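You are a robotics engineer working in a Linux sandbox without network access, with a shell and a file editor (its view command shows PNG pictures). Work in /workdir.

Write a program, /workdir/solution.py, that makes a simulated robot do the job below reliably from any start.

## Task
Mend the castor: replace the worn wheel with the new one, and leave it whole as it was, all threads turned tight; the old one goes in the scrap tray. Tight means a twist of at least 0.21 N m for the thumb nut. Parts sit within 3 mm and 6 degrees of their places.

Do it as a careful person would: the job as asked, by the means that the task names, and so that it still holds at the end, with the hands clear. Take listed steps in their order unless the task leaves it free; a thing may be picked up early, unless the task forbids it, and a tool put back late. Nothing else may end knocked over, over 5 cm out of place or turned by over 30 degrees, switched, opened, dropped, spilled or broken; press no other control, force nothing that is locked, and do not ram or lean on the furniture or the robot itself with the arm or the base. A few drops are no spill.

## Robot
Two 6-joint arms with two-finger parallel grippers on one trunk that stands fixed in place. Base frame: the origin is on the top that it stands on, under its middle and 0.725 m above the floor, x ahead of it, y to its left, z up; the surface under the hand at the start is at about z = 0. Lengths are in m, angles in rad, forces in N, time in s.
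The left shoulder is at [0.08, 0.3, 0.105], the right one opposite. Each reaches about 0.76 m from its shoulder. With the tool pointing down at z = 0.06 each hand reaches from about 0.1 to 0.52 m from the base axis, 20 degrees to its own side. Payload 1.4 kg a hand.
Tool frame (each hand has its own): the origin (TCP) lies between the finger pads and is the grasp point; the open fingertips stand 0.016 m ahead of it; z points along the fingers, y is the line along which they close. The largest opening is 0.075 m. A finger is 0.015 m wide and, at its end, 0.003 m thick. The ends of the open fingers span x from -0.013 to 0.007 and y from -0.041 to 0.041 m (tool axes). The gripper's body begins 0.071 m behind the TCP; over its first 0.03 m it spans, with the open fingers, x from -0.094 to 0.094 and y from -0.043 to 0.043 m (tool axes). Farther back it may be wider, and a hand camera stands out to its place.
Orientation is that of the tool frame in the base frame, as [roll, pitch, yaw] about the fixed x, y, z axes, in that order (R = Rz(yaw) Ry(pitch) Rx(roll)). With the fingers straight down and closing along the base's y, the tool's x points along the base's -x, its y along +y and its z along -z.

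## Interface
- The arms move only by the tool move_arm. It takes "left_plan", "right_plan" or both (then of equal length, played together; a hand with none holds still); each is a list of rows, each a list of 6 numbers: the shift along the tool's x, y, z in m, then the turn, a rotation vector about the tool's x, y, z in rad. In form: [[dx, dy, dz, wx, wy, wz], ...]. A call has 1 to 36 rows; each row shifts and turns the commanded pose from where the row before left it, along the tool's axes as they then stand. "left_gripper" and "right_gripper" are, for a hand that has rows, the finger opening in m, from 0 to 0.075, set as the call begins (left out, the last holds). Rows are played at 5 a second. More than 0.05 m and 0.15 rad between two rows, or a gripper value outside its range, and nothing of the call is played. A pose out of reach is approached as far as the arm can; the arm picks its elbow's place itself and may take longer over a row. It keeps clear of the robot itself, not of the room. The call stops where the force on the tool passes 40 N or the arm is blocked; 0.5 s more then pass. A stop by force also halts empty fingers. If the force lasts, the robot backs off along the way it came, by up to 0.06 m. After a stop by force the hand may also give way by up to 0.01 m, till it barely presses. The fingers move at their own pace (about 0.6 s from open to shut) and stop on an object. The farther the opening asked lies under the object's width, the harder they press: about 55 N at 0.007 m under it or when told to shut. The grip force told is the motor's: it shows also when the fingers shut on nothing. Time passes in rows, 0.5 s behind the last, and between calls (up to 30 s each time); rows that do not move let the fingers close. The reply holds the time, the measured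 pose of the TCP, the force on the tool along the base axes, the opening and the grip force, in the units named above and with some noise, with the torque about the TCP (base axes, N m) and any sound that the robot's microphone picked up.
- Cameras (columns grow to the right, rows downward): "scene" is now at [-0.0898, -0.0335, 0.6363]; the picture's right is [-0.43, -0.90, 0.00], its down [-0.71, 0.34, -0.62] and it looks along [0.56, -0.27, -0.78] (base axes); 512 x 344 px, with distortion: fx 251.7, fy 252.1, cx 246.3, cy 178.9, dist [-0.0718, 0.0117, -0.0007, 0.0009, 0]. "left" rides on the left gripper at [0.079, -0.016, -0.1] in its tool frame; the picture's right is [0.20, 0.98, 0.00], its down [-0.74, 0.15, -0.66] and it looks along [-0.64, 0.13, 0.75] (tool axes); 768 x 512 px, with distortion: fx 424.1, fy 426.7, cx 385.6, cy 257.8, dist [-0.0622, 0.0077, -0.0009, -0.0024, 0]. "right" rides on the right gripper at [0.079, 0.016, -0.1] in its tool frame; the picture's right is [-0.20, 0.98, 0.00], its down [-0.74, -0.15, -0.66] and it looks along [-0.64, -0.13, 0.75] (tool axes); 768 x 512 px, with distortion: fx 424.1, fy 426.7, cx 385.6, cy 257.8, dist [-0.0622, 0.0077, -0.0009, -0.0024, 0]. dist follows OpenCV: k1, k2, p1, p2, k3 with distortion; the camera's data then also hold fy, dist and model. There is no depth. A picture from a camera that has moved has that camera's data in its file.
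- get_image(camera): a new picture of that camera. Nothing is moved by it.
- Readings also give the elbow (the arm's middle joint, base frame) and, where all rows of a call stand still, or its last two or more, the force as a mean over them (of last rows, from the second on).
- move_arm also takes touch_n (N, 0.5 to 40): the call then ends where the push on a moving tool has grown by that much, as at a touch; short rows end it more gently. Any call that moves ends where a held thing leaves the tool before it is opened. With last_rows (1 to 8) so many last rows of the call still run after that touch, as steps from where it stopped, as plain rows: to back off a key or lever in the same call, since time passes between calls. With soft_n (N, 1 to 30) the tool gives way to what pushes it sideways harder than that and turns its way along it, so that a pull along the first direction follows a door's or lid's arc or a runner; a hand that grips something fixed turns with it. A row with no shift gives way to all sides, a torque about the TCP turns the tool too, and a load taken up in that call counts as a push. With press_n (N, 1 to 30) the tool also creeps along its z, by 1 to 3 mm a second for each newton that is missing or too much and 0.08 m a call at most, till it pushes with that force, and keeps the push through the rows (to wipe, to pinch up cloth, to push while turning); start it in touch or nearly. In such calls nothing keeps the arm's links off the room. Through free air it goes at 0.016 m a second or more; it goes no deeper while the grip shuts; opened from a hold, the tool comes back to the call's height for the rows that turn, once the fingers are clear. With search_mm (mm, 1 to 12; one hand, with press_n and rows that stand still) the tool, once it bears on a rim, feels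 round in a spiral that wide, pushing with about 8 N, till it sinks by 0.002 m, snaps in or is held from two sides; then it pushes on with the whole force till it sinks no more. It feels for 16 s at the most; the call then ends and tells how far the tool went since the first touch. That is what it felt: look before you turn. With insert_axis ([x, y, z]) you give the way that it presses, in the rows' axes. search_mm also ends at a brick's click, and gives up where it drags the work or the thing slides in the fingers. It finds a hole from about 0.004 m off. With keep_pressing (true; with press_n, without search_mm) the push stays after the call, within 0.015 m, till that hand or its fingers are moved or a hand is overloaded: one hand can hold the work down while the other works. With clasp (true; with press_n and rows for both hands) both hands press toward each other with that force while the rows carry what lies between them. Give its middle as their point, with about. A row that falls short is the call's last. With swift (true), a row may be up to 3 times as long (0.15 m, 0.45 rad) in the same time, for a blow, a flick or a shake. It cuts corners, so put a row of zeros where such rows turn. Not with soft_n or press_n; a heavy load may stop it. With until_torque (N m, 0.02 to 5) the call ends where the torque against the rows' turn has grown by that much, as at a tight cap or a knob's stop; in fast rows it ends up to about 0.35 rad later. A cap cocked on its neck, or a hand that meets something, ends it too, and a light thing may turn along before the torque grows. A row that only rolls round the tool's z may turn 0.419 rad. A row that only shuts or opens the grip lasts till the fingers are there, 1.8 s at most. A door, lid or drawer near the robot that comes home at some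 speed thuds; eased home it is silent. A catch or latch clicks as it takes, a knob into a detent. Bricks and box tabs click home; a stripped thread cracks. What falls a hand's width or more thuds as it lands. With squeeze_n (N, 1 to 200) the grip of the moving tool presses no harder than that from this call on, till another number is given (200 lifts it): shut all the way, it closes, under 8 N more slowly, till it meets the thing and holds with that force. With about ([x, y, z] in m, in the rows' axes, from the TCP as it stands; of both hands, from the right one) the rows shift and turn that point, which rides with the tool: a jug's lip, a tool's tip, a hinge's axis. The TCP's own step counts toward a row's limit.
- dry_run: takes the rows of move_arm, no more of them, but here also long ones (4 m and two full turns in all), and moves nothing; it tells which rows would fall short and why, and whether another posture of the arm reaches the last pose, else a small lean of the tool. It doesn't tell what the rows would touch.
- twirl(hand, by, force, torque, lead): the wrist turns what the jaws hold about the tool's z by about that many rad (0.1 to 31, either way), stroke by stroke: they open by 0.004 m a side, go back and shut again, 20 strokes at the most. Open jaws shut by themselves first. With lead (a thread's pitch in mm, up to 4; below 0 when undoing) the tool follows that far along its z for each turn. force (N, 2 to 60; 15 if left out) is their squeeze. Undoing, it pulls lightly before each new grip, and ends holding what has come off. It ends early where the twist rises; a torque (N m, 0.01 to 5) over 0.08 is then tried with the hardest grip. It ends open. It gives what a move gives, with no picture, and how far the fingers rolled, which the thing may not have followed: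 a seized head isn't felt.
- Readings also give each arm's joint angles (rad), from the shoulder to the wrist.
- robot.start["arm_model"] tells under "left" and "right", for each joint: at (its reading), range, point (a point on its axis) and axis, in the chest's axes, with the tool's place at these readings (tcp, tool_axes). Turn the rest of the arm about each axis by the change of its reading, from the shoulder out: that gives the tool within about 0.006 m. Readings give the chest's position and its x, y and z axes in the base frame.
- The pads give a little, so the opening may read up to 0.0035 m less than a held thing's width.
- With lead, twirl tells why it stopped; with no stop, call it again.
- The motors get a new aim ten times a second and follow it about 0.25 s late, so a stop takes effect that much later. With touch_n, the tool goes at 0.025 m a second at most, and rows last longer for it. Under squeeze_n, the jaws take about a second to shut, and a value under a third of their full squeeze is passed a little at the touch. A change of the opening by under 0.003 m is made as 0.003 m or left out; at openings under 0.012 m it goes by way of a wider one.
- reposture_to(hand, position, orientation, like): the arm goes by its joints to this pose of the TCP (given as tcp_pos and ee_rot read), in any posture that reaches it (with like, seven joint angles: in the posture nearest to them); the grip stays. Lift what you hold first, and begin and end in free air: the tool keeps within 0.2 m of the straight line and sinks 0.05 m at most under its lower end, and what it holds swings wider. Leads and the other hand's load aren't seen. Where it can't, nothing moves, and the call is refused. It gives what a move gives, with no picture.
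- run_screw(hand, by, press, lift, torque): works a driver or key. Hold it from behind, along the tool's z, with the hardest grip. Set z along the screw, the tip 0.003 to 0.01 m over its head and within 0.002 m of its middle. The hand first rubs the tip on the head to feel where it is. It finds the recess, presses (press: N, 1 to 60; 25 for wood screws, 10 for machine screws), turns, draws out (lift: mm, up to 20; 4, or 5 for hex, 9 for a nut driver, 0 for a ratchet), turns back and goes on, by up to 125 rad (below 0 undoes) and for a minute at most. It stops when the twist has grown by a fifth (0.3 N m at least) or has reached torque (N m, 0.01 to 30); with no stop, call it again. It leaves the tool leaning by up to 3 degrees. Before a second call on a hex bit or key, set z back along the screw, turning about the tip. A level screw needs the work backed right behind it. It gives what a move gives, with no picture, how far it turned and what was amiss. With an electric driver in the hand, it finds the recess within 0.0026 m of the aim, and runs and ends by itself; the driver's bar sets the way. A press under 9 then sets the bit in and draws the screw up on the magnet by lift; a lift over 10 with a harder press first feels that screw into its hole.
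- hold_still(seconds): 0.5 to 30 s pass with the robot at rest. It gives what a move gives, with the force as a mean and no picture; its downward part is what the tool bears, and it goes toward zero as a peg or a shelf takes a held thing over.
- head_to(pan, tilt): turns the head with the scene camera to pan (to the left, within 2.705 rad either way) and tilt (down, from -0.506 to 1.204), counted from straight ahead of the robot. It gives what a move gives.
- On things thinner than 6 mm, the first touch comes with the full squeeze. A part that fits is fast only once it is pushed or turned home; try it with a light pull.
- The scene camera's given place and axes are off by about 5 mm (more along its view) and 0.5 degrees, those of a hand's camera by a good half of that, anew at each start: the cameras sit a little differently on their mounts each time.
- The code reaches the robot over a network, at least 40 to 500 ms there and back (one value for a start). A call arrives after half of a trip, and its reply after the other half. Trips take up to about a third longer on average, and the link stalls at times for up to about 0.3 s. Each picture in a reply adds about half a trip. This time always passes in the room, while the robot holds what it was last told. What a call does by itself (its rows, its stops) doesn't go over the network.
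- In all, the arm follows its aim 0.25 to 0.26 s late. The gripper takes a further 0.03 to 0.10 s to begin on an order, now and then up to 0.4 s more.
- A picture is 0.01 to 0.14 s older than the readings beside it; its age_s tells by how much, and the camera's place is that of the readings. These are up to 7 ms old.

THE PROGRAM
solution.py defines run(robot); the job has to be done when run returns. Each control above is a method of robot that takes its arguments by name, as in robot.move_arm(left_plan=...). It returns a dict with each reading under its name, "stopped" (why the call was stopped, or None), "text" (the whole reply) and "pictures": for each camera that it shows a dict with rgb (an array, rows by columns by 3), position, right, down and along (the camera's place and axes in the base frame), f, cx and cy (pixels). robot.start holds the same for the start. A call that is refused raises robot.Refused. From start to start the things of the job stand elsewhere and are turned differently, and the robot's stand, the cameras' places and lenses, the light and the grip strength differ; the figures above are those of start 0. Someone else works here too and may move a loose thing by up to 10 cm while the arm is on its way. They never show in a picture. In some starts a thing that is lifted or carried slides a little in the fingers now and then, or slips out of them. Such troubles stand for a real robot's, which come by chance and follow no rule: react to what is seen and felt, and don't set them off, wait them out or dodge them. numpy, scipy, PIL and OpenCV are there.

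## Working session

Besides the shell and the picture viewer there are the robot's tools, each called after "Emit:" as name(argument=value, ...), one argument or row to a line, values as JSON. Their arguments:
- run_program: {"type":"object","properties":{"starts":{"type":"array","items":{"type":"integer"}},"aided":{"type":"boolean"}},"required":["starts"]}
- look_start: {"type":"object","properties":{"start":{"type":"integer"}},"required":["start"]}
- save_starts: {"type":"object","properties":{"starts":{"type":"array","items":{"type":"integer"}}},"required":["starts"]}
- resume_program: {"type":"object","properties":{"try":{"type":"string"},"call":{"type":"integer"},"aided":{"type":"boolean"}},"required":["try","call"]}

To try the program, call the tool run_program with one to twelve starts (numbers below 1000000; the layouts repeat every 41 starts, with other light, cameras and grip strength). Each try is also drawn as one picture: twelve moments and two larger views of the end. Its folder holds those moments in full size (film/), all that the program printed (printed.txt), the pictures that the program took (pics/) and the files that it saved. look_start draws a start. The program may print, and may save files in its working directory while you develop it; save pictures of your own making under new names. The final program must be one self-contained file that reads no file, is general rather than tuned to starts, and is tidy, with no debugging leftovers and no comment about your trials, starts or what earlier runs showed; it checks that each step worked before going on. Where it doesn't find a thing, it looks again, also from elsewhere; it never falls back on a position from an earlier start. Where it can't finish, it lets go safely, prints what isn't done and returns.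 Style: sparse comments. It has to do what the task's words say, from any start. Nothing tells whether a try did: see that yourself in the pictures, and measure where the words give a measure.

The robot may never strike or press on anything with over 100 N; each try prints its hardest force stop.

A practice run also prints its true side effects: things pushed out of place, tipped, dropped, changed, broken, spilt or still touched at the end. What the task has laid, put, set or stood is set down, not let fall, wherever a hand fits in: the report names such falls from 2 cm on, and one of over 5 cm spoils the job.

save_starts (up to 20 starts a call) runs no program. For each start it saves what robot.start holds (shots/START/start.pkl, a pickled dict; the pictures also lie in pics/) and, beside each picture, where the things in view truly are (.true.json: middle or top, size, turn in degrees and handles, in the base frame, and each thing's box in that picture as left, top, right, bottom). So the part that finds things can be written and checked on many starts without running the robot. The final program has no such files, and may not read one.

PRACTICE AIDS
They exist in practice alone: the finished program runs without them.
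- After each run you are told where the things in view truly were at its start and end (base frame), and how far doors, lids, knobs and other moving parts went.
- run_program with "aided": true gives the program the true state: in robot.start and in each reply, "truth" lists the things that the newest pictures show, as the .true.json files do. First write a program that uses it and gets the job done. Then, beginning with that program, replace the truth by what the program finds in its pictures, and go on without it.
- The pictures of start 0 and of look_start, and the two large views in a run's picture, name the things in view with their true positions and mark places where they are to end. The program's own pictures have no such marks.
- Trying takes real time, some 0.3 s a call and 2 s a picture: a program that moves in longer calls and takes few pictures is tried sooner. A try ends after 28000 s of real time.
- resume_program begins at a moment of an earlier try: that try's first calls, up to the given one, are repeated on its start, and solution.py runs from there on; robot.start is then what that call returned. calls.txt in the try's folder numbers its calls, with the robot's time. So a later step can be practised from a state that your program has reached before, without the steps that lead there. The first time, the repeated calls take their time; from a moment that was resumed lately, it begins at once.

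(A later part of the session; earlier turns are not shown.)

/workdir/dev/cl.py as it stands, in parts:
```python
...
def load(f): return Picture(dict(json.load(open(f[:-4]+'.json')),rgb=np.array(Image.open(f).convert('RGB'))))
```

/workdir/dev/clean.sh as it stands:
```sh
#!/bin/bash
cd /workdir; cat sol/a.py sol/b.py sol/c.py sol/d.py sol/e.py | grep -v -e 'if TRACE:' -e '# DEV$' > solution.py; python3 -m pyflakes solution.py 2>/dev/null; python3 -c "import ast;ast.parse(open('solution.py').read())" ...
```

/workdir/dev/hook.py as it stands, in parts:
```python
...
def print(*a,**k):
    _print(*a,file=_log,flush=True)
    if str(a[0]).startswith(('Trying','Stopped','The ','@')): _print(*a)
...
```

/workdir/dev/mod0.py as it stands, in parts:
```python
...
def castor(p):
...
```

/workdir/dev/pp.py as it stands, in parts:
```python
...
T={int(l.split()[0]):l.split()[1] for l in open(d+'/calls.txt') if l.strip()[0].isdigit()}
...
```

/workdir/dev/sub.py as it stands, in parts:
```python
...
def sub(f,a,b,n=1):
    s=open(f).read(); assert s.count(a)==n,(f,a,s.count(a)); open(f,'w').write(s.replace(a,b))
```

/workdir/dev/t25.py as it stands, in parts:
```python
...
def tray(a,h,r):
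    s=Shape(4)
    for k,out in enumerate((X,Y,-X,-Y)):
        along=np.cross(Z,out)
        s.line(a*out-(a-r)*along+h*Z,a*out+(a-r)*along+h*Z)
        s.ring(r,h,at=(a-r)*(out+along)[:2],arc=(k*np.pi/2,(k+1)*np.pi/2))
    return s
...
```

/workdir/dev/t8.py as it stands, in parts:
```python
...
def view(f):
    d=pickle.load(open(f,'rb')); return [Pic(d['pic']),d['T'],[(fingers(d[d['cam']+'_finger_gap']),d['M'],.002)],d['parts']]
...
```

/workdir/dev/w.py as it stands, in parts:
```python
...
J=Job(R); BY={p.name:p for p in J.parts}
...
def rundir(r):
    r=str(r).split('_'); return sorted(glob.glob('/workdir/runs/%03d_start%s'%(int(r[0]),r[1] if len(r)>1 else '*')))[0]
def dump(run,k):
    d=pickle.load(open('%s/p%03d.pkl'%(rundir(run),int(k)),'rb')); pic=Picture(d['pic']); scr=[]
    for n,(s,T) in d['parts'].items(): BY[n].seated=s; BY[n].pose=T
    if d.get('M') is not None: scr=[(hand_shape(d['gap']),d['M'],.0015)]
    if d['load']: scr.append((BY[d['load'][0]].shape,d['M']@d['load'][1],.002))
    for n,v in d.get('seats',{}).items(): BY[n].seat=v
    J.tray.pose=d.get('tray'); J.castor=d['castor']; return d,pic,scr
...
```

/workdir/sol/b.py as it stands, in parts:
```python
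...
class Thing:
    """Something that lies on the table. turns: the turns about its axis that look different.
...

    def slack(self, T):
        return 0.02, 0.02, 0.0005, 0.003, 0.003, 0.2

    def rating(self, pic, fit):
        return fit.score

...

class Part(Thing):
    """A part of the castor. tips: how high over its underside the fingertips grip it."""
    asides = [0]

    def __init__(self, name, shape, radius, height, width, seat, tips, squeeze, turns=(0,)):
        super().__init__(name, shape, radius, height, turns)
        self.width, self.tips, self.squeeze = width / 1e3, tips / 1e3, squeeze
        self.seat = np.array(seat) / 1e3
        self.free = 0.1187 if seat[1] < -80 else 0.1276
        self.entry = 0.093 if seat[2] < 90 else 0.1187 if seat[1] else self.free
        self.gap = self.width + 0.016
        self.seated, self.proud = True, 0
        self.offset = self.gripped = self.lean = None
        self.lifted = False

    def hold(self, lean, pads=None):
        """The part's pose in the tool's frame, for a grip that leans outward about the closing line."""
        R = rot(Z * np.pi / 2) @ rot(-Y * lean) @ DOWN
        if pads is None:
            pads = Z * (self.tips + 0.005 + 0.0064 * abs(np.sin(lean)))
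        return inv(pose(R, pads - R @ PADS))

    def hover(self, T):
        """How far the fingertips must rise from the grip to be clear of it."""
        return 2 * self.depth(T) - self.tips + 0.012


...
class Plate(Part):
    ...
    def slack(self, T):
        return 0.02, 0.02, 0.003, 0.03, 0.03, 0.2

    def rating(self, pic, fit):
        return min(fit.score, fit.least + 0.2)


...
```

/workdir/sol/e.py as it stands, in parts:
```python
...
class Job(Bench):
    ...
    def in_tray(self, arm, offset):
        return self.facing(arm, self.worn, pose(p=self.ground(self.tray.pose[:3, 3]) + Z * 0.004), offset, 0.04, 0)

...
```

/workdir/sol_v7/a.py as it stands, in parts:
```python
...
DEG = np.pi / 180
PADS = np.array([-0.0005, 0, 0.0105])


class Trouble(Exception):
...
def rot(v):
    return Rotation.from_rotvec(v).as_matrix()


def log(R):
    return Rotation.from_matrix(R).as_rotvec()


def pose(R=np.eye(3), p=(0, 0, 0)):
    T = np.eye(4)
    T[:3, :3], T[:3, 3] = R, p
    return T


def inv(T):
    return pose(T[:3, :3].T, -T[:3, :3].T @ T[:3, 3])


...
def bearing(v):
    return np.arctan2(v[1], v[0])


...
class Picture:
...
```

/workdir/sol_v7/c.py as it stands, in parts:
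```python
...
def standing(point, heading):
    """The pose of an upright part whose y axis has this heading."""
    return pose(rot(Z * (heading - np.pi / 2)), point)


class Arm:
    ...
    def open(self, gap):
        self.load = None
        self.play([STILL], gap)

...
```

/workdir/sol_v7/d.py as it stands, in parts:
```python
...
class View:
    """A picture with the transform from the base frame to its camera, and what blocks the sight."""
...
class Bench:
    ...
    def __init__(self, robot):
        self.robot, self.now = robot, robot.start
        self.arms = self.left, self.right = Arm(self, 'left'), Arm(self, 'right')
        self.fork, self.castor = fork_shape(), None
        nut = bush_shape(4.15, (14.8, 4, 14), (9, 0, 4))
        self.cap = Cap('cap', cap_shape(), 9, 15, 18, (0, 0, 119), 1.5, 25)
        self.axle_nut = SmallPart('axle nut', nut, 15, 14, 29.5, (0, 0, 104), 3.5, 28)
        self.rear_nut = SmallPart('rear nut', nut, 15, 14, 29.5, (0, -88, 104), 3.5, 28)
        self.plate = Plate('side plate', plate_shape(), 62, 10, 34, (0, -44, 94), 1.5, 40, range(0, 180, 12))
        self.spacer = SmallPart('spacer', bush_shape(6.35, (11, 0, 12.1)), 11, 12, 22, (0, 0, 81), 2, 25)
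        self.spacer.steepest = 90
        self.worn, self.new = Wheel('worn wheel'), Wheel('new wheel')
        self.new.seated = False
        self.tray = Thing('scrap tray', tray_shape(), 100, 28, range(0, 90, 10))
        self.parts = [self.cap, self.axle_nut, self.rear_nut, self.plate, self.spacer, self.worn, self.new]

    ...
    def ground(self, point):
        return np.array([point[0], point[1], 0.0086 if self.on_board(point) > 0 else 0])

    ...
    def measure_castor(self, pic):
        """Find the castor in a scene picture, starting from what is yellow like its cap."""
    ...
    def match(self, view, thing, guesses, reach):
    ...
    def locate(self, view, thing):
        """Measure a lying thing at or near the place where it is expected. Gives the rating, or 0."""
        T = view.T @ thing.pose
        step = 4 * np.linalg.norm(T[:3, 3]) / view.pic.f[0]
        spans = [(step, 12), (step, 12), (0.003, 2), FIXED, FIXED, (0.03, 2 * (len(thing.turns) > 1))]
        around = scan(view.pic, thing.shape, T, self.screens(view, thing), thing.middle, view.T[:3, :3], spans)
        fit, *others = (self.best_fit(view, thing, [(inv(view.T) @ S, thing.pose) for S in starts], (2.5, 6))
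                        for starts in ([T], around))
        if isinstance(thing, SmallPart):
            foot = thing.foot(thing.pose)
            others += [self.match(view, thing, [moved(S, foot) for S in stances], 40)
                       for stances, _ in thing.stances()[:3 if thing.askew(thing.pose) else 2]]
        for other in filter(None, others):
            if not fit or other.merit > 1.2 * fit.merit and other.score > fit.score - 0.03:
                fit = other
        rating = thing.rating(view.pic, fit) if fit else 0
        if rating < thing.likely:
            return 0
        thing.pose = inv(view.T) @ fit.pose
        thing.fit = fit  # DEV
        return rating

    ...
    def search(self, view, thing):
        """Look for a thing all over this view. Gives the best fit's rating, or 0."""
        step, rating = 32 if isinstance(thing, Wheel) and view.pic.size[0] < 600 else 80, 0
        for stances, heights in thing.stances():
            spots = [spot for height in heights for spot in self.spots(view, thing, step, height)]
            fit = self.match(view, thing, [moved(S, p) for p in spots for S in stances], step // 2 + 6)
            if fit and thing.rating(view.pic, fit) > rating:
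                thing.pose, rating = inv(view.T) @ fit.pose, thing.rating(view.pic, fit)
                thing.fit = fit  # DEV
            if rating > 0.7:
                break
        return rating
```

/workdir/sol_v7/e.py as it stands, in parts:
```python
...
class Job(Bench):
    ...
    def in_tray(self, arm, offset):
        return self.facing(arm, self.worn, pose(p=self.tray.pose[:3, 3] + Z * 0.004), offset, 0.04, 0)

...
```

```bash
cd /workdir && grep -n "scrap tray" runs/058_start158/log.txt | head -20; grep -n "scrap tray" runs/058_start15[679]/log.txt runs/058_start16*/log.txt | cut -c1-170 | head -50; sed -n 1,200p dev/hook.py
```

```text
2:  search   scrap tray 0.79/112 at [  10.3 -326.5    6.6] ax [-0.04 -0.1   0.99] hd 91.7
12:  loc   scrap tray 0.75/87 at [   7.5 -328.1    2.5] ax [ 0.01 -0.13  0.99] hd 89.8
103:  loc   scrap tray 0.74/84 at [  10.7 -329.8   -3.8] ax [ 0.01 -0.17  0.99] hd 90.0
137:  loc   scrap tray 0.75/86 at [   8.4 -329.    -3.8] ax [ 0.01 -0.17  0.98] hd 90.1
168:  loc   scrap tray 0.76/87 at [   8.4 -328.8   -3.5] ax [ 0.02 -0.17  0.98] hd 90.1
202:  loc   scrap tray 0.74/86 at [   8.2 -327.4   -3.1] ax [ 0.02 -0.14  0.99] hd 90.0
233:  loc   scrap tray 0.75/86 at [   4.9 -327.6    2.1] ax [ 0.01 -0.13  0.99] hd 90.0
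424:  loc   scrap tray 0.68/75 at [   8.4 -329.     1.3] ax [ 0.   -0.13  0.99] hd 89.8
427:The castor has its new wheel, and the worn one is in the scrap tray.
runs/058_start156/log.txt:2:  search   scrap tray 0.91/135 at [  11.7 -334.1    7.5] ax [0. 0. 1.] hd 90.9
runs/058_start156/log.txt:12:  loc   scrap tray 0.92/82 at [  13.4 -334.9    9.6] ax [0.   0.01 1.  ] hd 90.5
runs/058_start156/log.txt:103:  loc   scrap tray 0.93/85 at [  17.8 -336.2    5.6] ax [0.01 0.01 1.  ] hd 90.5
runs/058_start156/log.txt:309:  loc   scrap tray 0.94/83 at [  14.5 -335.8    5.6] ax [0. 0. 1.] hd 90.4
runs/058_start156/log.txt:312:The castor has its new wheel, and the worn one is in the scrap tray.
runs/058_start157/log.txt:2:  search   scrap tray 0.84/126 at [   9.8 -331.7   12.6] ax [-0.04 -0.02  1.  ] hd 91.7
runs/058_start157/log.txt:12:  loc   scrap tray 0.89/103 at [   9.3 -332.5    9.8] ax [0.02 0.02 1.  ] hd 89.8
runs/058_start157/log.txt:103:  loc   scrap tray 0.88/97 at [   8.5 -333.5    8.6] ax [0.02 0.02 1.  ] hd 89.8
runs/058_start157/log.txt:312:  loc   scrap tray 0.91/99 at [   9.7 -333.6    9.1] ax [0.02 0.02 1.  ] hd 89.7
runs/058_start157/log.txt:315:The castor has its new wheel, and the worn one is in the scrap tray.
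runs/058_start159/log.txt:2:  search   scrap tray 0.82/121 at [  10.3 -331.9   11.9] ax [-0.05 -0.02  1.  ] hd 90.9
runs/058_start159/log.txt:12:  loc   scrap tray 0.91/104 at [   9.5 -334.1   11.5] ax [0.   0.01 1.  ] hd 90.0
runs/058_start159/log.txt:103:  loc   scrap tray 0.93/92 at [   9.6 -334.2   10.8] ax [0.01 0.01 1.  ] hd 90.0
runs/058_start159/log.txt:292:  loc   scrap tray 0.91/88 at [   9.3 -334.3   11.6] ax [0.01 0.02 1.  ] hd 90.0
runs/058_start159/log.txt:295:The castor has its new wheel, and the worn one is in the scrap tray.
runs/058_start160/log.txt:2:  search   scrap tray 0.89/133 at [   6.7 -332.2   11.5] ax [-0.05 -0.02  1.  ] hd 90.7
runs/058_start160/log.txt:12:  loc   scrap tray 0.86/84 at [   2.4 -335.3   11.6] ax [0.01 0.02 1.  ] hd 89.2
runs/058_start160/log.txt:103:  loc   scrap tray 0.90/86 at [   3.2 -335.3   11.3] ax [0.01 0.02 1.  ] hd 89.0
runs/058_start160/log.txt:297:  loc   scrap tray 0.90/86 at [   4.7 -335.7    9.9] ax [0.01 0.03 1.  ] hd 88.9
runs/058_start160/log.txt:300:The castor has its new wheel, and the worn one is in the scrap tray.
runs/058_start161/log.txt:2:  search   scrap tray 0.77/115 at [  11.5 -333.7    9.9] ax [-0.03 -0.01  1.  ] hd 91.4
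runs/058_start161/log.txt:12:  loc   scrap tray 0.88/99 at [   9.4 -335.    10.8] ax [0.01 0.   1.  ] hd 89.6
runs/058_start161/log.txt:110:  loc   scrap tray 0.82/86 at [   7.1 -334.6   12. ] ax [0.04 0.02 1.  ] hd 89.6
runs/058_start161/log.txt:299:  loc   scrap tray 0.85/92 at [   8.3 -333.1   10.3] ax [0.01 0.01 1.  ] hd 89.6
runs/058_start161/log.txt:302:The castor has its new wheel, and the worn one is in the scrap tray.
runs/058_start162/log.txt:2:  search   scrap tray 0.75/109 at [   9.8 -334.3    9.5] ax [-0.03 -0.01  1.  ] hd 92.1
runs/058_start162/log.txt:12:  loc   scrap tray 0.82/96 at [   6.5 -332.7   14.2] ax [0.01 0.02 1.  ] hd 89.7
runs/058_start162/log.txt:103:  loc   scrap tray 0.84/93 at [   5.4 -332.5   13.1] ax [0.02 0.02 1.  ] hd 89.7
runs/058_start162/log.txt:292:  loc   scrap tray 0.90/98 at [   7.8 -334.4    7.1] ax [0.02 0.01 1.  ] hd 89.6
runs/058_start162/log.txt:295:The castor has its new wheel, and the worn one is in the scrap tray.
runs/058_start163/log.txt:2:  search   scrap tray 0.90/135 at [   9.5 -332.8   11.1] ax [-0.05 -0.02  1.  ] hd 90.9
runs/058_start163/log.txt:12:  loc   scrap tray 0.93/76 at [   5.8 -336.1   12. ] ax [0.01 0.02 1.  ] hd 89.3
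runs/058_start163/log.txt:103:  loc   scrap tray 0.90/78 at [   8.6 -336.2    5. ] ax [0.01 0.   1.  ] hd 89.3
runs/058_start163/log.txt:301:  loc   scrap tray 0.93/82 at [   8.7 -336.     4.4] ax [0.   0.01 1.  ] hd 89.3
runs/058_start163/log.txt:304:The castor has its new wheel, and the worn one is in the scrap tray.
runs/058_start165/log.txt:2:  search   scrap tray 0.90/136 at [  14.9 -332.6   11. ] ax [-0.04 -0.02  1.  ] hd 92.0
runs/058_start165/log.txt:12:  loc   scrap tray 0.86/75 at [  10.3 -335.5   11.9] ax [0. 0. 1.] hd 90.6
runs/058_start165/log.txt:103:  loc   scrap tray 0.93/76 at [  13.5 -337.5   10.5] ax [0. 0. 1.] hd 90.8
runs/058_start165/log.txt:293:  loc   scrap tray 0.93/79 at [  16.5 -337.1    5.6] ax [0.01 0.01 1.  ] hd 90.6
runs/058_start165/log.txt:296:The castor has its new wheel, and the worn one is in the scrap tray.
runs/058_start168/log.txt:2:  search   scrap tray 0.84/126 at [   9.5 -334.6    8.5] ax [-0.02 -0.01  1.  ] hd 90.7
runs/058_start168/log.txt:12:  loc   scrap tray 0.93/100 at [   5.1 -334.2    8.4] ax [0.   0.01 1.  ] hd 89.8
runs/058_start168/log.txt:104:  loc   scrap tray 0.95/97 at [   6.4 -334.5    8.9] ax [0.   0.01 1.  ] hd 89.6
runs/058_start168/log.txt:299:  loc   scrap tray 0.96/91 at [   7.7 -334.7    8. ] ax [0.   0.01 1.  ] hd 89.5
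runs/058_start168/log.txt:302:The castor has its new wheel, and the worn one is in the scrap tray.


# ======== DEV ========
import pickle,sys,time
np.set_printoptions(suppress=True,linewidth=200)
_print=print; _log=open('log.txt','w')
def print(*a,**k):
    _print(*a,file=_log,flush=True)
    if str(a[0]).startswith(('Trying','Stopped','The ','@')): _print(*a)
def mm(v): return np.round(np.asarray(v)*1e3,1)+0.
def dg(v): return np.round(np.degrees(v),1)+0.
class D: limit=3000; n=0; truth=None; last=None; dump=True; calls=0
def _axle(j):
    for t in D.truth or []:
        if 'fork' in t['name']: D.ax=np.array([t['centre'][0],t['centre'][1]+.063,0])
    return getattr(D,'ax',j.castor[:3,3])
D.axle=_axle
def extra(now): return [l for l in now['text'].split('\n') if not l.startswith(('stopped','left_','right_','clock','chest','head pan','truth')) and 'joints allow' not in l and 'stops so far' not in l]
def rel(j,p): return mm(np.asarray(p)-j.castor[:3,3])
def _picture(self,camera):
    if time.time()-D.t0>D.limit: raise SystemExit('dev time limit')
    r=self.robot.get_image(camera=camera); D.truth=r.get('truth'); D.last=r['pictures'][camera]; return Picture(D.last)
Job.picture=_picture
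_look=Job.look
def look(self,arm,without=None):
    T0=arm.at(); v=_look(self,arm,without); T=arm.at(); f=arm.fit
    s='L%d %s t%.0f sc %.2f/%d inn %s %s tcp %s'%(D.n,arm.name[0],self.now['clock'],f.score,f.hits,mm((T-T0)[:3,3]),dg(np.linalg.norm(log(T[:3,:3]@T0[:3,:3].T))),rel(self,T[:3,3]))
    if arm.load: p=arm.load; P=T@p.offset; s+=' | %s %.2f/%d off %s at %s tilt %s'%(p.name,p.fit.score,p.fit.hits,mm(p.offset[:3,3]),rel(self,P[:3,3]),dg(P[:2,2]))
    print(s)
    if D.dump: pickle.dump(dict(pic=D.last,cam=arm.name,truth=D.truth,M=arm.mount,T=v.T,castor=self.castor,gap=float(arm.sense('finger_gap')),load=arm.load and (arm.load.name,arm.load.offset),parts={p.name:(p.seated,p.pose) for p in self.parts},seats={p.name:p.seat+Z*p.proud for p in self.parts},tray=self.tray.pose),open('p%03d.pkl'%D.n,'wb'))
    D.n+=1; return v
Job.look=look
_play=Arm.play
def play(self,rows,gap=None,**o):
    r=_play(self,rows,gap,**o); e=extra(self.job.now)
    if r or e: print('   !',str(r)[:150],e)
    return r
Arm.play=play
def state(a,tag=''):
    j=a.job; T=a.at()
    print(tag,'t%.1f'%j.now['clock'],'tcp',rel(j,T[:3,3]),'part',rel(j,(T@a.load.offset)[:3,3]) if a.load else '','F',a.sense('wrist_force'),'Tq',a.sense('ft_torque'),'gap',a.sense('finger_gap'),'lag',mm((a.aim-a.reading())[:3,3]))
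def show(j,*keys):
    for t in D.truth or []:
        if 'centre' in t and any(k in t['name'] for k in keys): print('     truth',t['name'],mm(np.array(t['centre'])-D.axle(j)),t.get('yaw'),t.get('tilt'))
def save(j,name):
    idx=lambda v:('@part',j.parts.index(v)) if isinstance(v,Part) else ('@arm',v.name) if isinstance(v,Arm) else v
    plain=lambda o:{k:idx(v) for k,v in o.__dict__.items() if not isinstance(v,(Shape,Fit,Job,View)) and k not in('robot','now','parts','arms','tray','nuts','descent','steps')}
    pickle.dump(dict(job=plain(j),left=plain(j.left),right=plain(j.right),parts=[plain(p) for p in j.parts+[j.tray]],n=D.n),open(name+'.state','wb')); print('SAVED',name,j.now['clock'])
def fresh(robot):
    st=robot.start; robot.start=dict(st,arm_model=pickle.load(open('/workdir/shots/0/start.pkl','rb'))['arm_model']); j=Job(robot); return j
def restore(robot,f):
    j=fresh(robot); d=pickle.load(open(f,'rb')); D.n=d['n']
    back=lambda v:(j.parts[v[1]] if v[0]=='@part' else getattr(j,v[1])) if isinstance(v,tuple) and len(v)==2 and isinstance(v[0],str) and v[0][0]=='@' else v
    keep=('width','height','free','tips','squeeze','seat','entry','middle','gap','radius')
    for o,dd in [(j,d['job']),(j.left,d['left']),(j.right,d['right'])]+list(zip(j.parts+[j.tray],d['parts'])): o.__dict__.update({k:back(v) for k,v in dd.items() if k not in keep})
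    return j

def _wrap(name,fmt):
    f=getattr(Job,name)
    def g(self,*a,**k):
        r=f(self,*a,**k)
        try: print(fmt(self,r,*a))
        except Exception as e: print('fmt',name,e)
        return r
    setattr(Job,name,g)
def _th(j,r,v,t): return '   %s %s'%(t.name,'NOT FOUND' if not r else '%.2f/%d at %s ax %s hd %s'%(r,t.fit.hits if t.fit else -1,rel(j,t.pose[:3,3]),np.round(t.pose[:3,2],2)+0.,dg(bearing(t.pose[:3,0])+np.pi/2)))
_wrap('locate',lambda j,r,v,t:'  loc'+_th(j,r,v,t)); _wrap('search',lambda j,r,v,t:'  search'+_th(j,r,v,t))
_wrap('plan',lambda j,r,p:'PLAN %s %s lean %s at %s yaw %s'%(p.name,r[0].name,dg(tilt(r[1])) if p.lean is None else 'RIGHTING %s roll %s left %s'%(dg(p.lean),dg(roll(r[2])),dg(left_over(r[1]))),rel(j,r[2][:3,3]),dg(wrap(bearing(r[2][:3,0])+np.pi/2-r[0].azimuth(r[2][:3,3])))))
_wrap('parking',lambda j,r,a,*_:'PARK none' if r is None else 'PARK %s yaw %s'%(rel(j,r[:3,3]),dg(wrap(bearing(r[:3,0])+np.pi/2-a.azimuth(r[:3,3])))))
_wrap('lower',lambda j,r,a,*_:'  lower %s -> %s F %s'%(r,rel(j,a.holding()[:3,3]),a.sense('wrist_force')))
_wrap('lift',lambda j,r,a,*_:'  lift %s -> %s F %s'%(r,rel(j,(a.holding() if a.load else a.at())[:3,3]),a.sense('wrist_force')))
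_wrap('pick',lambda j,r,p:'  picked gap %.1f off %s'%(r.sense('finger_gap')*1e3,mm(p.offset[:3,3])))
def yaw(a): T=a.at(); return dg(wrap(heading_of(T)-a.azimuth(T[:3,3])))
TRACE=False
_grip=Arm.grip
def grip(a,p,*s):
    r=_grip(a,p,*s)
    if not r: print('   GRIP gap',a.sense('finger_gap'))
    return r
Arm.grip=grip
_wrap('standing_proud',lambda j,r,a,p:'  proud %s %s %.2f/%d'%(p.name,None if r is None else mm(r),p.fit.score,p.fit.hits))
_persist=Job.persist
def persist(j,f,p):
    k=17-len(j.steps); print('STEP',k,f.__name__,p.name,'t%.0f'%j.now['clock'],'real %.0f'%(time.time()-D.t0),'cpu %.0f'%time.process_time()); save(j,'s%d'%k)
    _persist(j,f,p); show(j,p.name.split()[-1])
Job.persist=persist
D.t0=time.time()
_recover=Job.recover
def recover(j,p):
    print('RECOVER',p.name); save(j,'r%d'%D.n); show(j,p.name.split()[-1]); _recover(j,p); show(j,p.name.split()[-1])
Job.recover=recover
def steps(j,first=0,last=17):
    j.steps=j.steps[first:]
    for k in range(first,last): j.persist(*j.steps[0]); del j.steps[0]
    save(j,'end')

def auto(robot,run):
    import glob
    c=robot.start['clock']; best=[]
    for f in glob.glob('/workdir/runs/%s_start*/log.txt'%run):
        for l in open(f):
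            if l.startswith('SAVED'): _,n,t=l.split(); best.append((abs(float(t)-c),f[:-7]+n+'.state'))
    print('@ restore',min(best),c); return restore(robot,min(best)[1])
```

```bash
cd /workdir && cat dev/sub.py && python3 - <<'EOF'
import sys; sys.path.insert(0,'dev')
from sub import *
sub(B,'''        return 0.02, 0.02, 0.0005, 0.003, 0.003, 0.2
''','''        return 0.02, 0.02, 0.003, 0.03, 0.03, 0.2

    def settled(self, T):
        return T
''')
sub(B,'''    def slack(self, T):
        return 0.02, 0.02, 0.003, 0.03, 0.03, 0.2

    def rating(self, pic, fit):
        return min(fit.score''','''    def rating(self, pic, fit):
        return min(fit.score''')
sub(B,'''class Part(Thing):''','''class Tray(Thing):
    def slack(self, T):
        return 0.02, 0.02, 0.002, 0.01, 0.01, 0.2

    def settled(self, T):
        return standing([*T[:2, 3], BOARD], bearing(T[:3, 1]))


class Part(Thing):''')
sub(A,'''PADS = np.array([-0.0005, 0, 0.0105])
''','''PADS = np.array([-0.0005, 0, 0.0105])
BOARD = 0.0086
''')
sub(D,"0.0086 if self.on_board","BOARD if self.on_board")
sub(D,"self.tray = Thing(","self.tray = Tray(")
sub(D,"        thing.pose = inv(view.T) @ fit.pose\n","        thing.pose = thing.settled(inv(view.T) @ fit.pose)\n")
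sub(D,"thing.pose, rating = inv(view.T) @ fit.pose, thing.rating(view.pic, fit)","thing.pose, rating = thing.settled(inv(view.T) @ fit.pose), thing.rating(view.pic, fit)")
sub(E,"pose(p=self.ground(self.tray.pose[:3, 3]) + Z * 0.004)","pose(p=self.tray.pose[:3, 3] + Z * 0.004)")
EOF
ls runs/058_start158/pics | head; cat dev/pp.py | head -30; cat dev/t20.py
```

```text
A,B,C,D,E=('/workdir/sol/%s.py'%k for k in 'abcde'); H='/workdir/dev/hook.py'
def sub(f,a,b,n=1):
    s=open(f).read(); assert s.count(a)==n,(f,a,s.count(a)); open(f,'w').write(s.replace(a,b))
000_left.json
000_left.png
000_right.json
000_right.png
000_scene.json
000_scene.png
009_scene.json
009_scene.png
013_left.json
013_left.png
import sys,glob,os
from PIL import Image,ImageDraw
d='/workdir/runs/'+sys.argv[1]; cols=int(sys.argv[2]); sc=float(sys.argv[3]); box=None if sys.argv[4]=='-' else tuple(map(int,sys.argv[4].split(',')))
T={int(l.split()[0]):l.split()[1] for l in open(d+'/calls.txt') if l.strip()[0].isdigit()}
fs={int(os.path.basename(f).split('_')[0]):f for f in glob.glob(d+'/pics/*.png')}
G=[int(l.split()[0]) for l in open(d+'/calls.txt') if 'get_image' in l]; o=[fs[k] for k in sorted(fs) if k>0]; assert len(o)==len(G),(len(o),len(G)); fs=dict(zip(G,o))
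ks=[]
for a in sys.argv[5:]:
    if '-' in a: lo,hi=map(int,a.split('-')); ks+=[k for k in sorted(fs) if lo<=k<=hi]
    else: ks.append(int(a))
ims=[]
for k in ks:
    im=Image.open(fs[k]).convert('RGB'); im=im.crop(box) if box else im; im=im.resize((int(im.width*sc),int(im.height*sc)),Image.LANCZOS)
    ImageDraw.Draw(im).text((3,3),'%d %s t=%s'%(k,os.path.basename(fs[k]).split('_')[1][:-4],T.get(k)),fill=(255,255,0)); ims.append(im)
w,h=ims[0].size; M=Image.new('RGB',(w*cols,h*((len(ims)+cols-1)//cols)))
for i,im in enumerate(ims): M.paste(im,(i%cols*w,i//cols*h))
M.save('/workdir/pics/m.png'); print(ks,M.size)
import sys; A=sys.argv[1:]; sys.argv=sys.argv[:1]
exec(open('/workdir/dev/t17.py').read().split("if __name__")[0])
from PIL import Image
import os
for d in sorted(glob.glob('/workdir/runs/02[79]_*')):
    f=sorted(glob.glob(d+'/pics/*scene*.png')); 
    if not f: print(d,os.listdir(d+'/pics')[:5]); continue
    f=f[1] if len(f)>1 and '000' in f[0] else f[0]; m=json.load(open(f[:-4]+'.json')); m['rgb']=np.array(Image.open(f).convert('RGB'))
    j=setup(0); j.castor=None; t0=time.time(); v=j.measure_castor(Picture(m)); print(f.split('runs/')[1],np.round(j.castor[:2,3],4),round(bearing(j.castor[:3,1])/DEG-90,1),round(j.fit.score,2),round(j.fit.hits),round(time.time()-t0,1))
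```

```bash
cd /workdir && cat dev/t17.py && cat > dev/t51.py <<'EOF'
import sys,json,time; sys.path.insert(0,'/workdir/dev')
from w import *
from PIL import Image
np.set_printoptions(suppress=True,precision=0,linewidth=200)
for d in sorted(sum((glob.glob('/workdir/runs/%s_*'%a) for a in sys.argv[1:]),[])):
    f=sorted(glob.glob(d+'/pics/*scene*.png'))
    if len(f)<2: continue
    f=f[1]; m=json.load(open(f[:-4]+'.json')); m['rgb']=np.array(Image.open(f).convert('RGB'))
    j=Job(R); v=j.measure_castor(Picture(m)); r=j.search(v,j.tray); r2=j.search(v,j.new)
    print(d[-12:],'%.2f'%r,None if not r else (inv(j.castor)@j.tray.pose)[:3,3]*1e3-[10,-335,8.6],'new %.2f'%r2,flush=True)
EOF
python3 dev/t51.py 058 > /tmp/a.txt 2>&1 & python3 dev/t51.py 052 > /tmp/b.txt 2>&1; wait; cat /tmp/a.txt /tmp/b.txt
```

```text
import pickle,glob,sys,json,time,os
exec(''.join(open('/workdir/sol/%s.py'%k).read() for k in 'abcde'))
np.set_printoptions(suppress=True,linewidth=200)
def truth(s):
    T={}
    for f in glob.glob('/workdir/shots/%d/pics/*.true.json'%s):
        d=json.load(open(f))
        for t in (d if isinstance(d,list) else d['things']): T[t['name']]=t
    return T
def setup(s):
    class R: start=pickle.load(open('/workdir/shots/%d/start.pkl'%s,'rb'))
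    j=Job(R); T=truth(s); c=np.array(T['worn wheel']['centre'])*[1,1,0]; j.castor=pose(p=c); j.tray.pose=pose(p=c+[.01,-.335,.009])
    if 'new wheel' in T:
        t=T['new wheel']; m=np.array(t['centre']); R_=rot(-X*(t.get('tilt') or 0)*DEG); j.new.pose=pose(R_,m-R_@j.new.middle)
    return j
if __name__=='__main__':
  for s in map(int,sys.argv[1:]):
    j=setup(s); rng=np.random.default_rng(s+int(os.environ.get("SEED",0)))
    for a in j.arms: a.error[:9]=rng.normal(0,1,9)*np.r_[np.array([1,.5,.5,2,2,3])*DEG,[.005]*3]
    out=['%d (%.2f,%.3f) new %s |'%(s,*j.castor[:2,3],None if j.new.pose is None else np.round((j.new.pose-j.castor)[:2,3]*1e3))]; t0=time.time()
    try:
        for p in(j.cap,j.axle_nut,j.rear_nut,j.plate,j.spacer,j.worn):
            if p in j.nuts: p.proud=THREAD
            a,o,Q=j.plan(p); p.seated=False; p.proud=0
            p.pose=j.in_tray(a,o) if p is j.worn else j.parking(a,p,o); p.pose=twist(np.r_[rng.normal(0,.002,2),0,0,0,rng.normal(0,.04)],p.pose[:3,3])@p.pose
            out.append('%s:%s%d%s'%(p.name[:2],a.name[0],round(tilt(o)/DEG),'' if p is j.worn else '(%d,%d)'%tuple((p.pose-j.castor)[:2,3]*1e3)))
        out.append('|')
        for p in(j.new,j.spacer,j.plate,j.rear_nut,j.axle_nut,j.cap):
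            for rep in range(2):
                a,o,Q=j.plan(p); out.append('%s:%s%d'%(p.name[:2],a.name[0],round(tilt(o)/DEG)))
                if j.on_stud(a,p,o,-.01) is not None: break
                p.pose=None; p.pose=j.parking(a,p,o); out.append('RELAY(%d,%d)'%tuple((p.pose-j.castor)[:2,3]*1e3))
            p.seated=True; p.pose=None
    except Trouble as e: out.append('FAIL %s'%e)
    print(*out,'%.0fs'%(time.time()-t0),flush=True)
058_start156 0.91 [-1.  1.  0.] new 0.72
058_start157 0.77 [1. 1. 0.] new 0.77
058_start158 0.77 [-4.  2.  0.] new 0.82
058_start159 0.72 [ 4.  1. -0.] new 0.75
058_start160 0.78 [4. 1. 0.] new 0.72
058_start161 0.72 [3. 1. 0.] new 0.72
058_start162 0.72 [-0.  0.  0.] new 0.75
058_start163 0.92 [-1.  0.  0.] new 0.55
058_start165 0.79 [5. 1. 0.] new 0.72
058_start168 0.83 [ 2.  1. -0.] new 0.80
058_start178 0.84 [ 3.  2. -0.] new 0.64
058_start181 0.86 [ 2.  1. -0.] new 0.73
052_start144 0.70 [-2.  0.  0.] new 0.62
052_start145 0.77 [-0.  2.  0.] new 0.69
052_start146 0.81 [-5.  1.  0.] new 0.73
052_start147 0.61 [-3.  0.  0.] new 0.76
052_start148 0.73 [1. 1. 0.] new 0.78
052_start149 0.86 [-3.  1.  0.] new 0.71
052_start150 0.80 [1. 2. 0.] new 0.70
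052_start151 0.74 [-31.  19.   0.] new 0.77
052_start152 0.76 [1. 1. 0.] new 0.71
052_start153 0.77 [4. 0. 0.] new 0.80
052_start154 0.66 [ 0.  1. -0.] new 0.67
052_start155 0.71 [-7. -1. -0.] new 0.74
```

```bash
cd /workdir && cat > dev/t52.py <<'EOF'
import sys,re; sys.path.insert(0,'/workdir/dev')
from w import *
np.set_printoptions(suppress=True,precision=0,linewidth=200)
rng=np.random.default_rng(1)
for key in sys.argv[1:]:
    k=0; ks=[]
    for l in open(rundir(key)+'/log.txt'):
        m=re.match(r'L(\d+) ',l)
        if m: k=m[1]
        if 'loc   scrap tray' in l and len(ks)<2: ks.append(k)
    out=[]
    for rep in range(4):
        a=rng.uniform(0,7); P=pose(rot(Z*rng.normal(0,.05)),[.010+.036*np.cos(a),-.335+.036*np.sin(a),.0086]); s=''
        for k in ks:
            d,pic,scr=dump(key,k); v=View(pic,d['T'],scr)
            J.tray.pose=J.castor@P; r=J.locate(v,J.tray); P=inv(J.castor)@J.tray.pose
            s+='%.2f%s'%(r,P[:2,3]*1e3-[10,-335])
        out.append(s)
    print(key,' | '.join(out),flush=True)
EOF
python3 dev/t52.py 58_156 58_157 58_158 58_159 58_160 58_161 > /tmp/a.txt 2>&1 & python3 dev/t52.py 58_162 58_163 58_165 58_168 58_178 58_181 > /tmp/b.txt 2>&1; wait; cat /tmp/a.txt /tmp/b.txt
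```

```text
58_156 0.93[ 1. -0.]0.93[ 5. -1.] | 0.91[-2. -1.]0.93[ 5. -1.] | 0.91[-2. -1.]0.93[ 5. -1.] | 0.93[ 1. -0.]0.93[ 5. -1.]
58_157 0.75[-19.  -3.]0.79[-1. -1.] | 0.80[-1.  1.]0.80[ 0. -1.] | 0.78[-1.  0.]0.80[ 0. -1.] | 0.82[-4.  2.]0.81[-4.  1.]
58_158 0.95[-3.  2.]0.95[-3.  2.] | 0.95[-3.  2.]0.95[-3.  2.] | 0.95[-3.  2.]0.95[-3.  2.] | 0.95[-3.  2.]0.95[-3.  2.]
58_159 0.91[-3.  1.]0.92[-2.  1.] | 0.91[-3.  1.]0.92[-2.  1.] | 0.91[-3.  1.]0.92[-2.  1.] | 0.91[-3.  1.]0.92[-2.  1.]
58_160 0.85[-4. -0.]0.88[-3. -0.] | 0.86[-1. -2.]0.88[-3. -0.] | 0.85[-4. -0.]0.88[-3. -0.] | 0.86[-1. -2.]0.88[-3. -0.]
58_161 0.83[-2.  2.]0.85[-1. -2.] | 0.83[-2.  2.]0.85[-1. -2.] | 0.83[-2.  2.]0.85[-2. -2.] | 0.83[-2.  2.]0.85[-2. -2.]
58_162 0.83[-3.  2.]0.81[-4.  2.] | 0.83[-3.  2.]0.81[-4.  2.] | 0.74[-18.  -3.]0.81[-4.  2.] | 0.85[-0.  0.]0.85[-2.  0.]
58_163 0.91[ 1. -2.]0.90[ 1. -1.] | 0.92[1. 0.]0.90[ 1. -1.] | 0.91[ 1. -2.]0.90[ 1. -1.] | 0.92[-1. -1.]0.90[ 1. -1.]
58_165 0.91[ 1. -1.]0.93[ 0. -3.] | 0.90[ 1. -1.]0.93[ 0. -3.] | 0.91[ 1. -1.]0.93[ 0. -3.] | 0.87[-3. -1.]0.93[ 0. -3.]
58_168 0.93[-2.  1.]0.95[-1.  1.] | 0.93[-2.  1.]0.95[-1.  1.] | 0.93[-2.  1.]0.95[-1.  1.] | 0.93[-2.  1.]0.95[-1.  1.]
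58_178 0.89[-3. -0.]0.93[-2. -0.] | 0.89[-3. -0.]0.93[-2. -0.] | 0.89[-3. -0.]0.93[-2. -0.] | 0.89[-3. -0.]0.93[-2. -0.]
58_181 0.89[-2.  3.]0.87[-4.  2.] | 0.85[-3.  3.]0.87[-4.  2.] | 0.89[-2.  3.]0.87[-4.  2.] | 0.89[-2.  3.]0.87[-4.  2.]
```

```bash
cd /workdir && dev/clean.sh && cp solution.py solution_v8.py && rm -rf sol_v8 && cp -r sol sol_v8 && cat dev/mk.sh && dev/mk.sh dev/hook.py && python3 dev/t17.py 0 1 3 4 5 17 34 37 2>&1 | cut -c1-250
```

```text
1717 solution.py
#!/bin/bash
cd /workdir; cat sol/a.py sol/b.py sol/c.py sol/d.py sol/e.py "$@" > solution.py; python3 -c "import ast;ast.parse(open('solution.py').read())"
0 (0.30,-0.115) new [  8. 157.] | ca:r9(-127,62) ax:r9(90,-201) re:r6(-144,-419) si:r15(-147,199) sp:r9(-58,239) wo:r15 | ne:r15 sp:r9 si:r15 re:r6 ax:r9 ca:r9 14s
1 (0.25,0.035) new [-15. 353.] | ca:l9(14,119) ax:l9(87,102) re:r6(82,-203) si:l12(87,220) sp:l9(38,197) wo:r18 | ne:l15 sp:l9 si:l12 re:r6 ax:l9 ca:l9 9s
3 (0.30,-0.015) new [-43. 396.] | ca:r9(-72,99) ax:r9(1,121) re:r3(87,-198) si:l18(69,119) sp:r9(-129,-80) wo:r15 | ne:l18 sp:r9 si:l18 re:r3 ax:r9 ca:r9 9s
4 (0.25,-0.015) new [-36. 386.] | ca:r6(-56,98) ax:r6(14,120) re:r0(90,-203) si:l15(86,101) sp:l9(15,180) wo:r12 | ne:l15 sp:l9 si:r9 re:r0 ax:r6 ca:r6 8s
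5 (0.30,0.085) new [  2. 428.] | ca:l3(-3,119) ax:l6(71,99) re:l9(-145,1) si:l6(69,198) sp:l3(-4,200) wo:r24 | ne:l9 sp:l3 si:l6 re:l9 ax:l6 ca:l3 7s
17 (0.30,-0.065) new [  5. 437.] | ca:r9(-18,120) ax:r9(54,118) re:r6(88,-200) si:l24(56,195) sp:r9(-148,-18) wo:r15 | ne:l21 sp:r9 si:l24 re:r6 ax:r9 ca:r9 10s
34 (0.25,-0.065) new [  2. 434.] | ca:r6(-54,98) ax:r6(16,118) re:r0(88,-198) si:r3(88,99) sp:r6(-17,158) wo:r12 | ne:l18 sp:r6 si:r3 re:r0 ax:r6 ca:r6 7s
37 (0.30,0.035) new [-47. 340.] | ca:l6(-36,118) ax:l6(33,119) re:r3(87,-200) si:l12(88,158) sp:l6(-1,180) wo:r15 | ne:l12 sp:l6 si:l12 re:r3 ax:l6 ca:l6 6s
```

```bash
cd /workdir && ls runs | tail -3 && wc -l solution.py solution_v8.py && tail -3 solution.py && diff -rq sol sol_v8
```

```text
058_start168
058_start178
058_start181
  1830 solution.py
  1717 solution_v8.py
  3547 total
        for l in open(f):
            if l.startswith('SAVED'): _,n,t=l.split(); best.append((abs(float(t)-c),f[:-7]+n+'.state'))
    print('@ restore',min(best),c); return restore(robot,min(best)[1])
```

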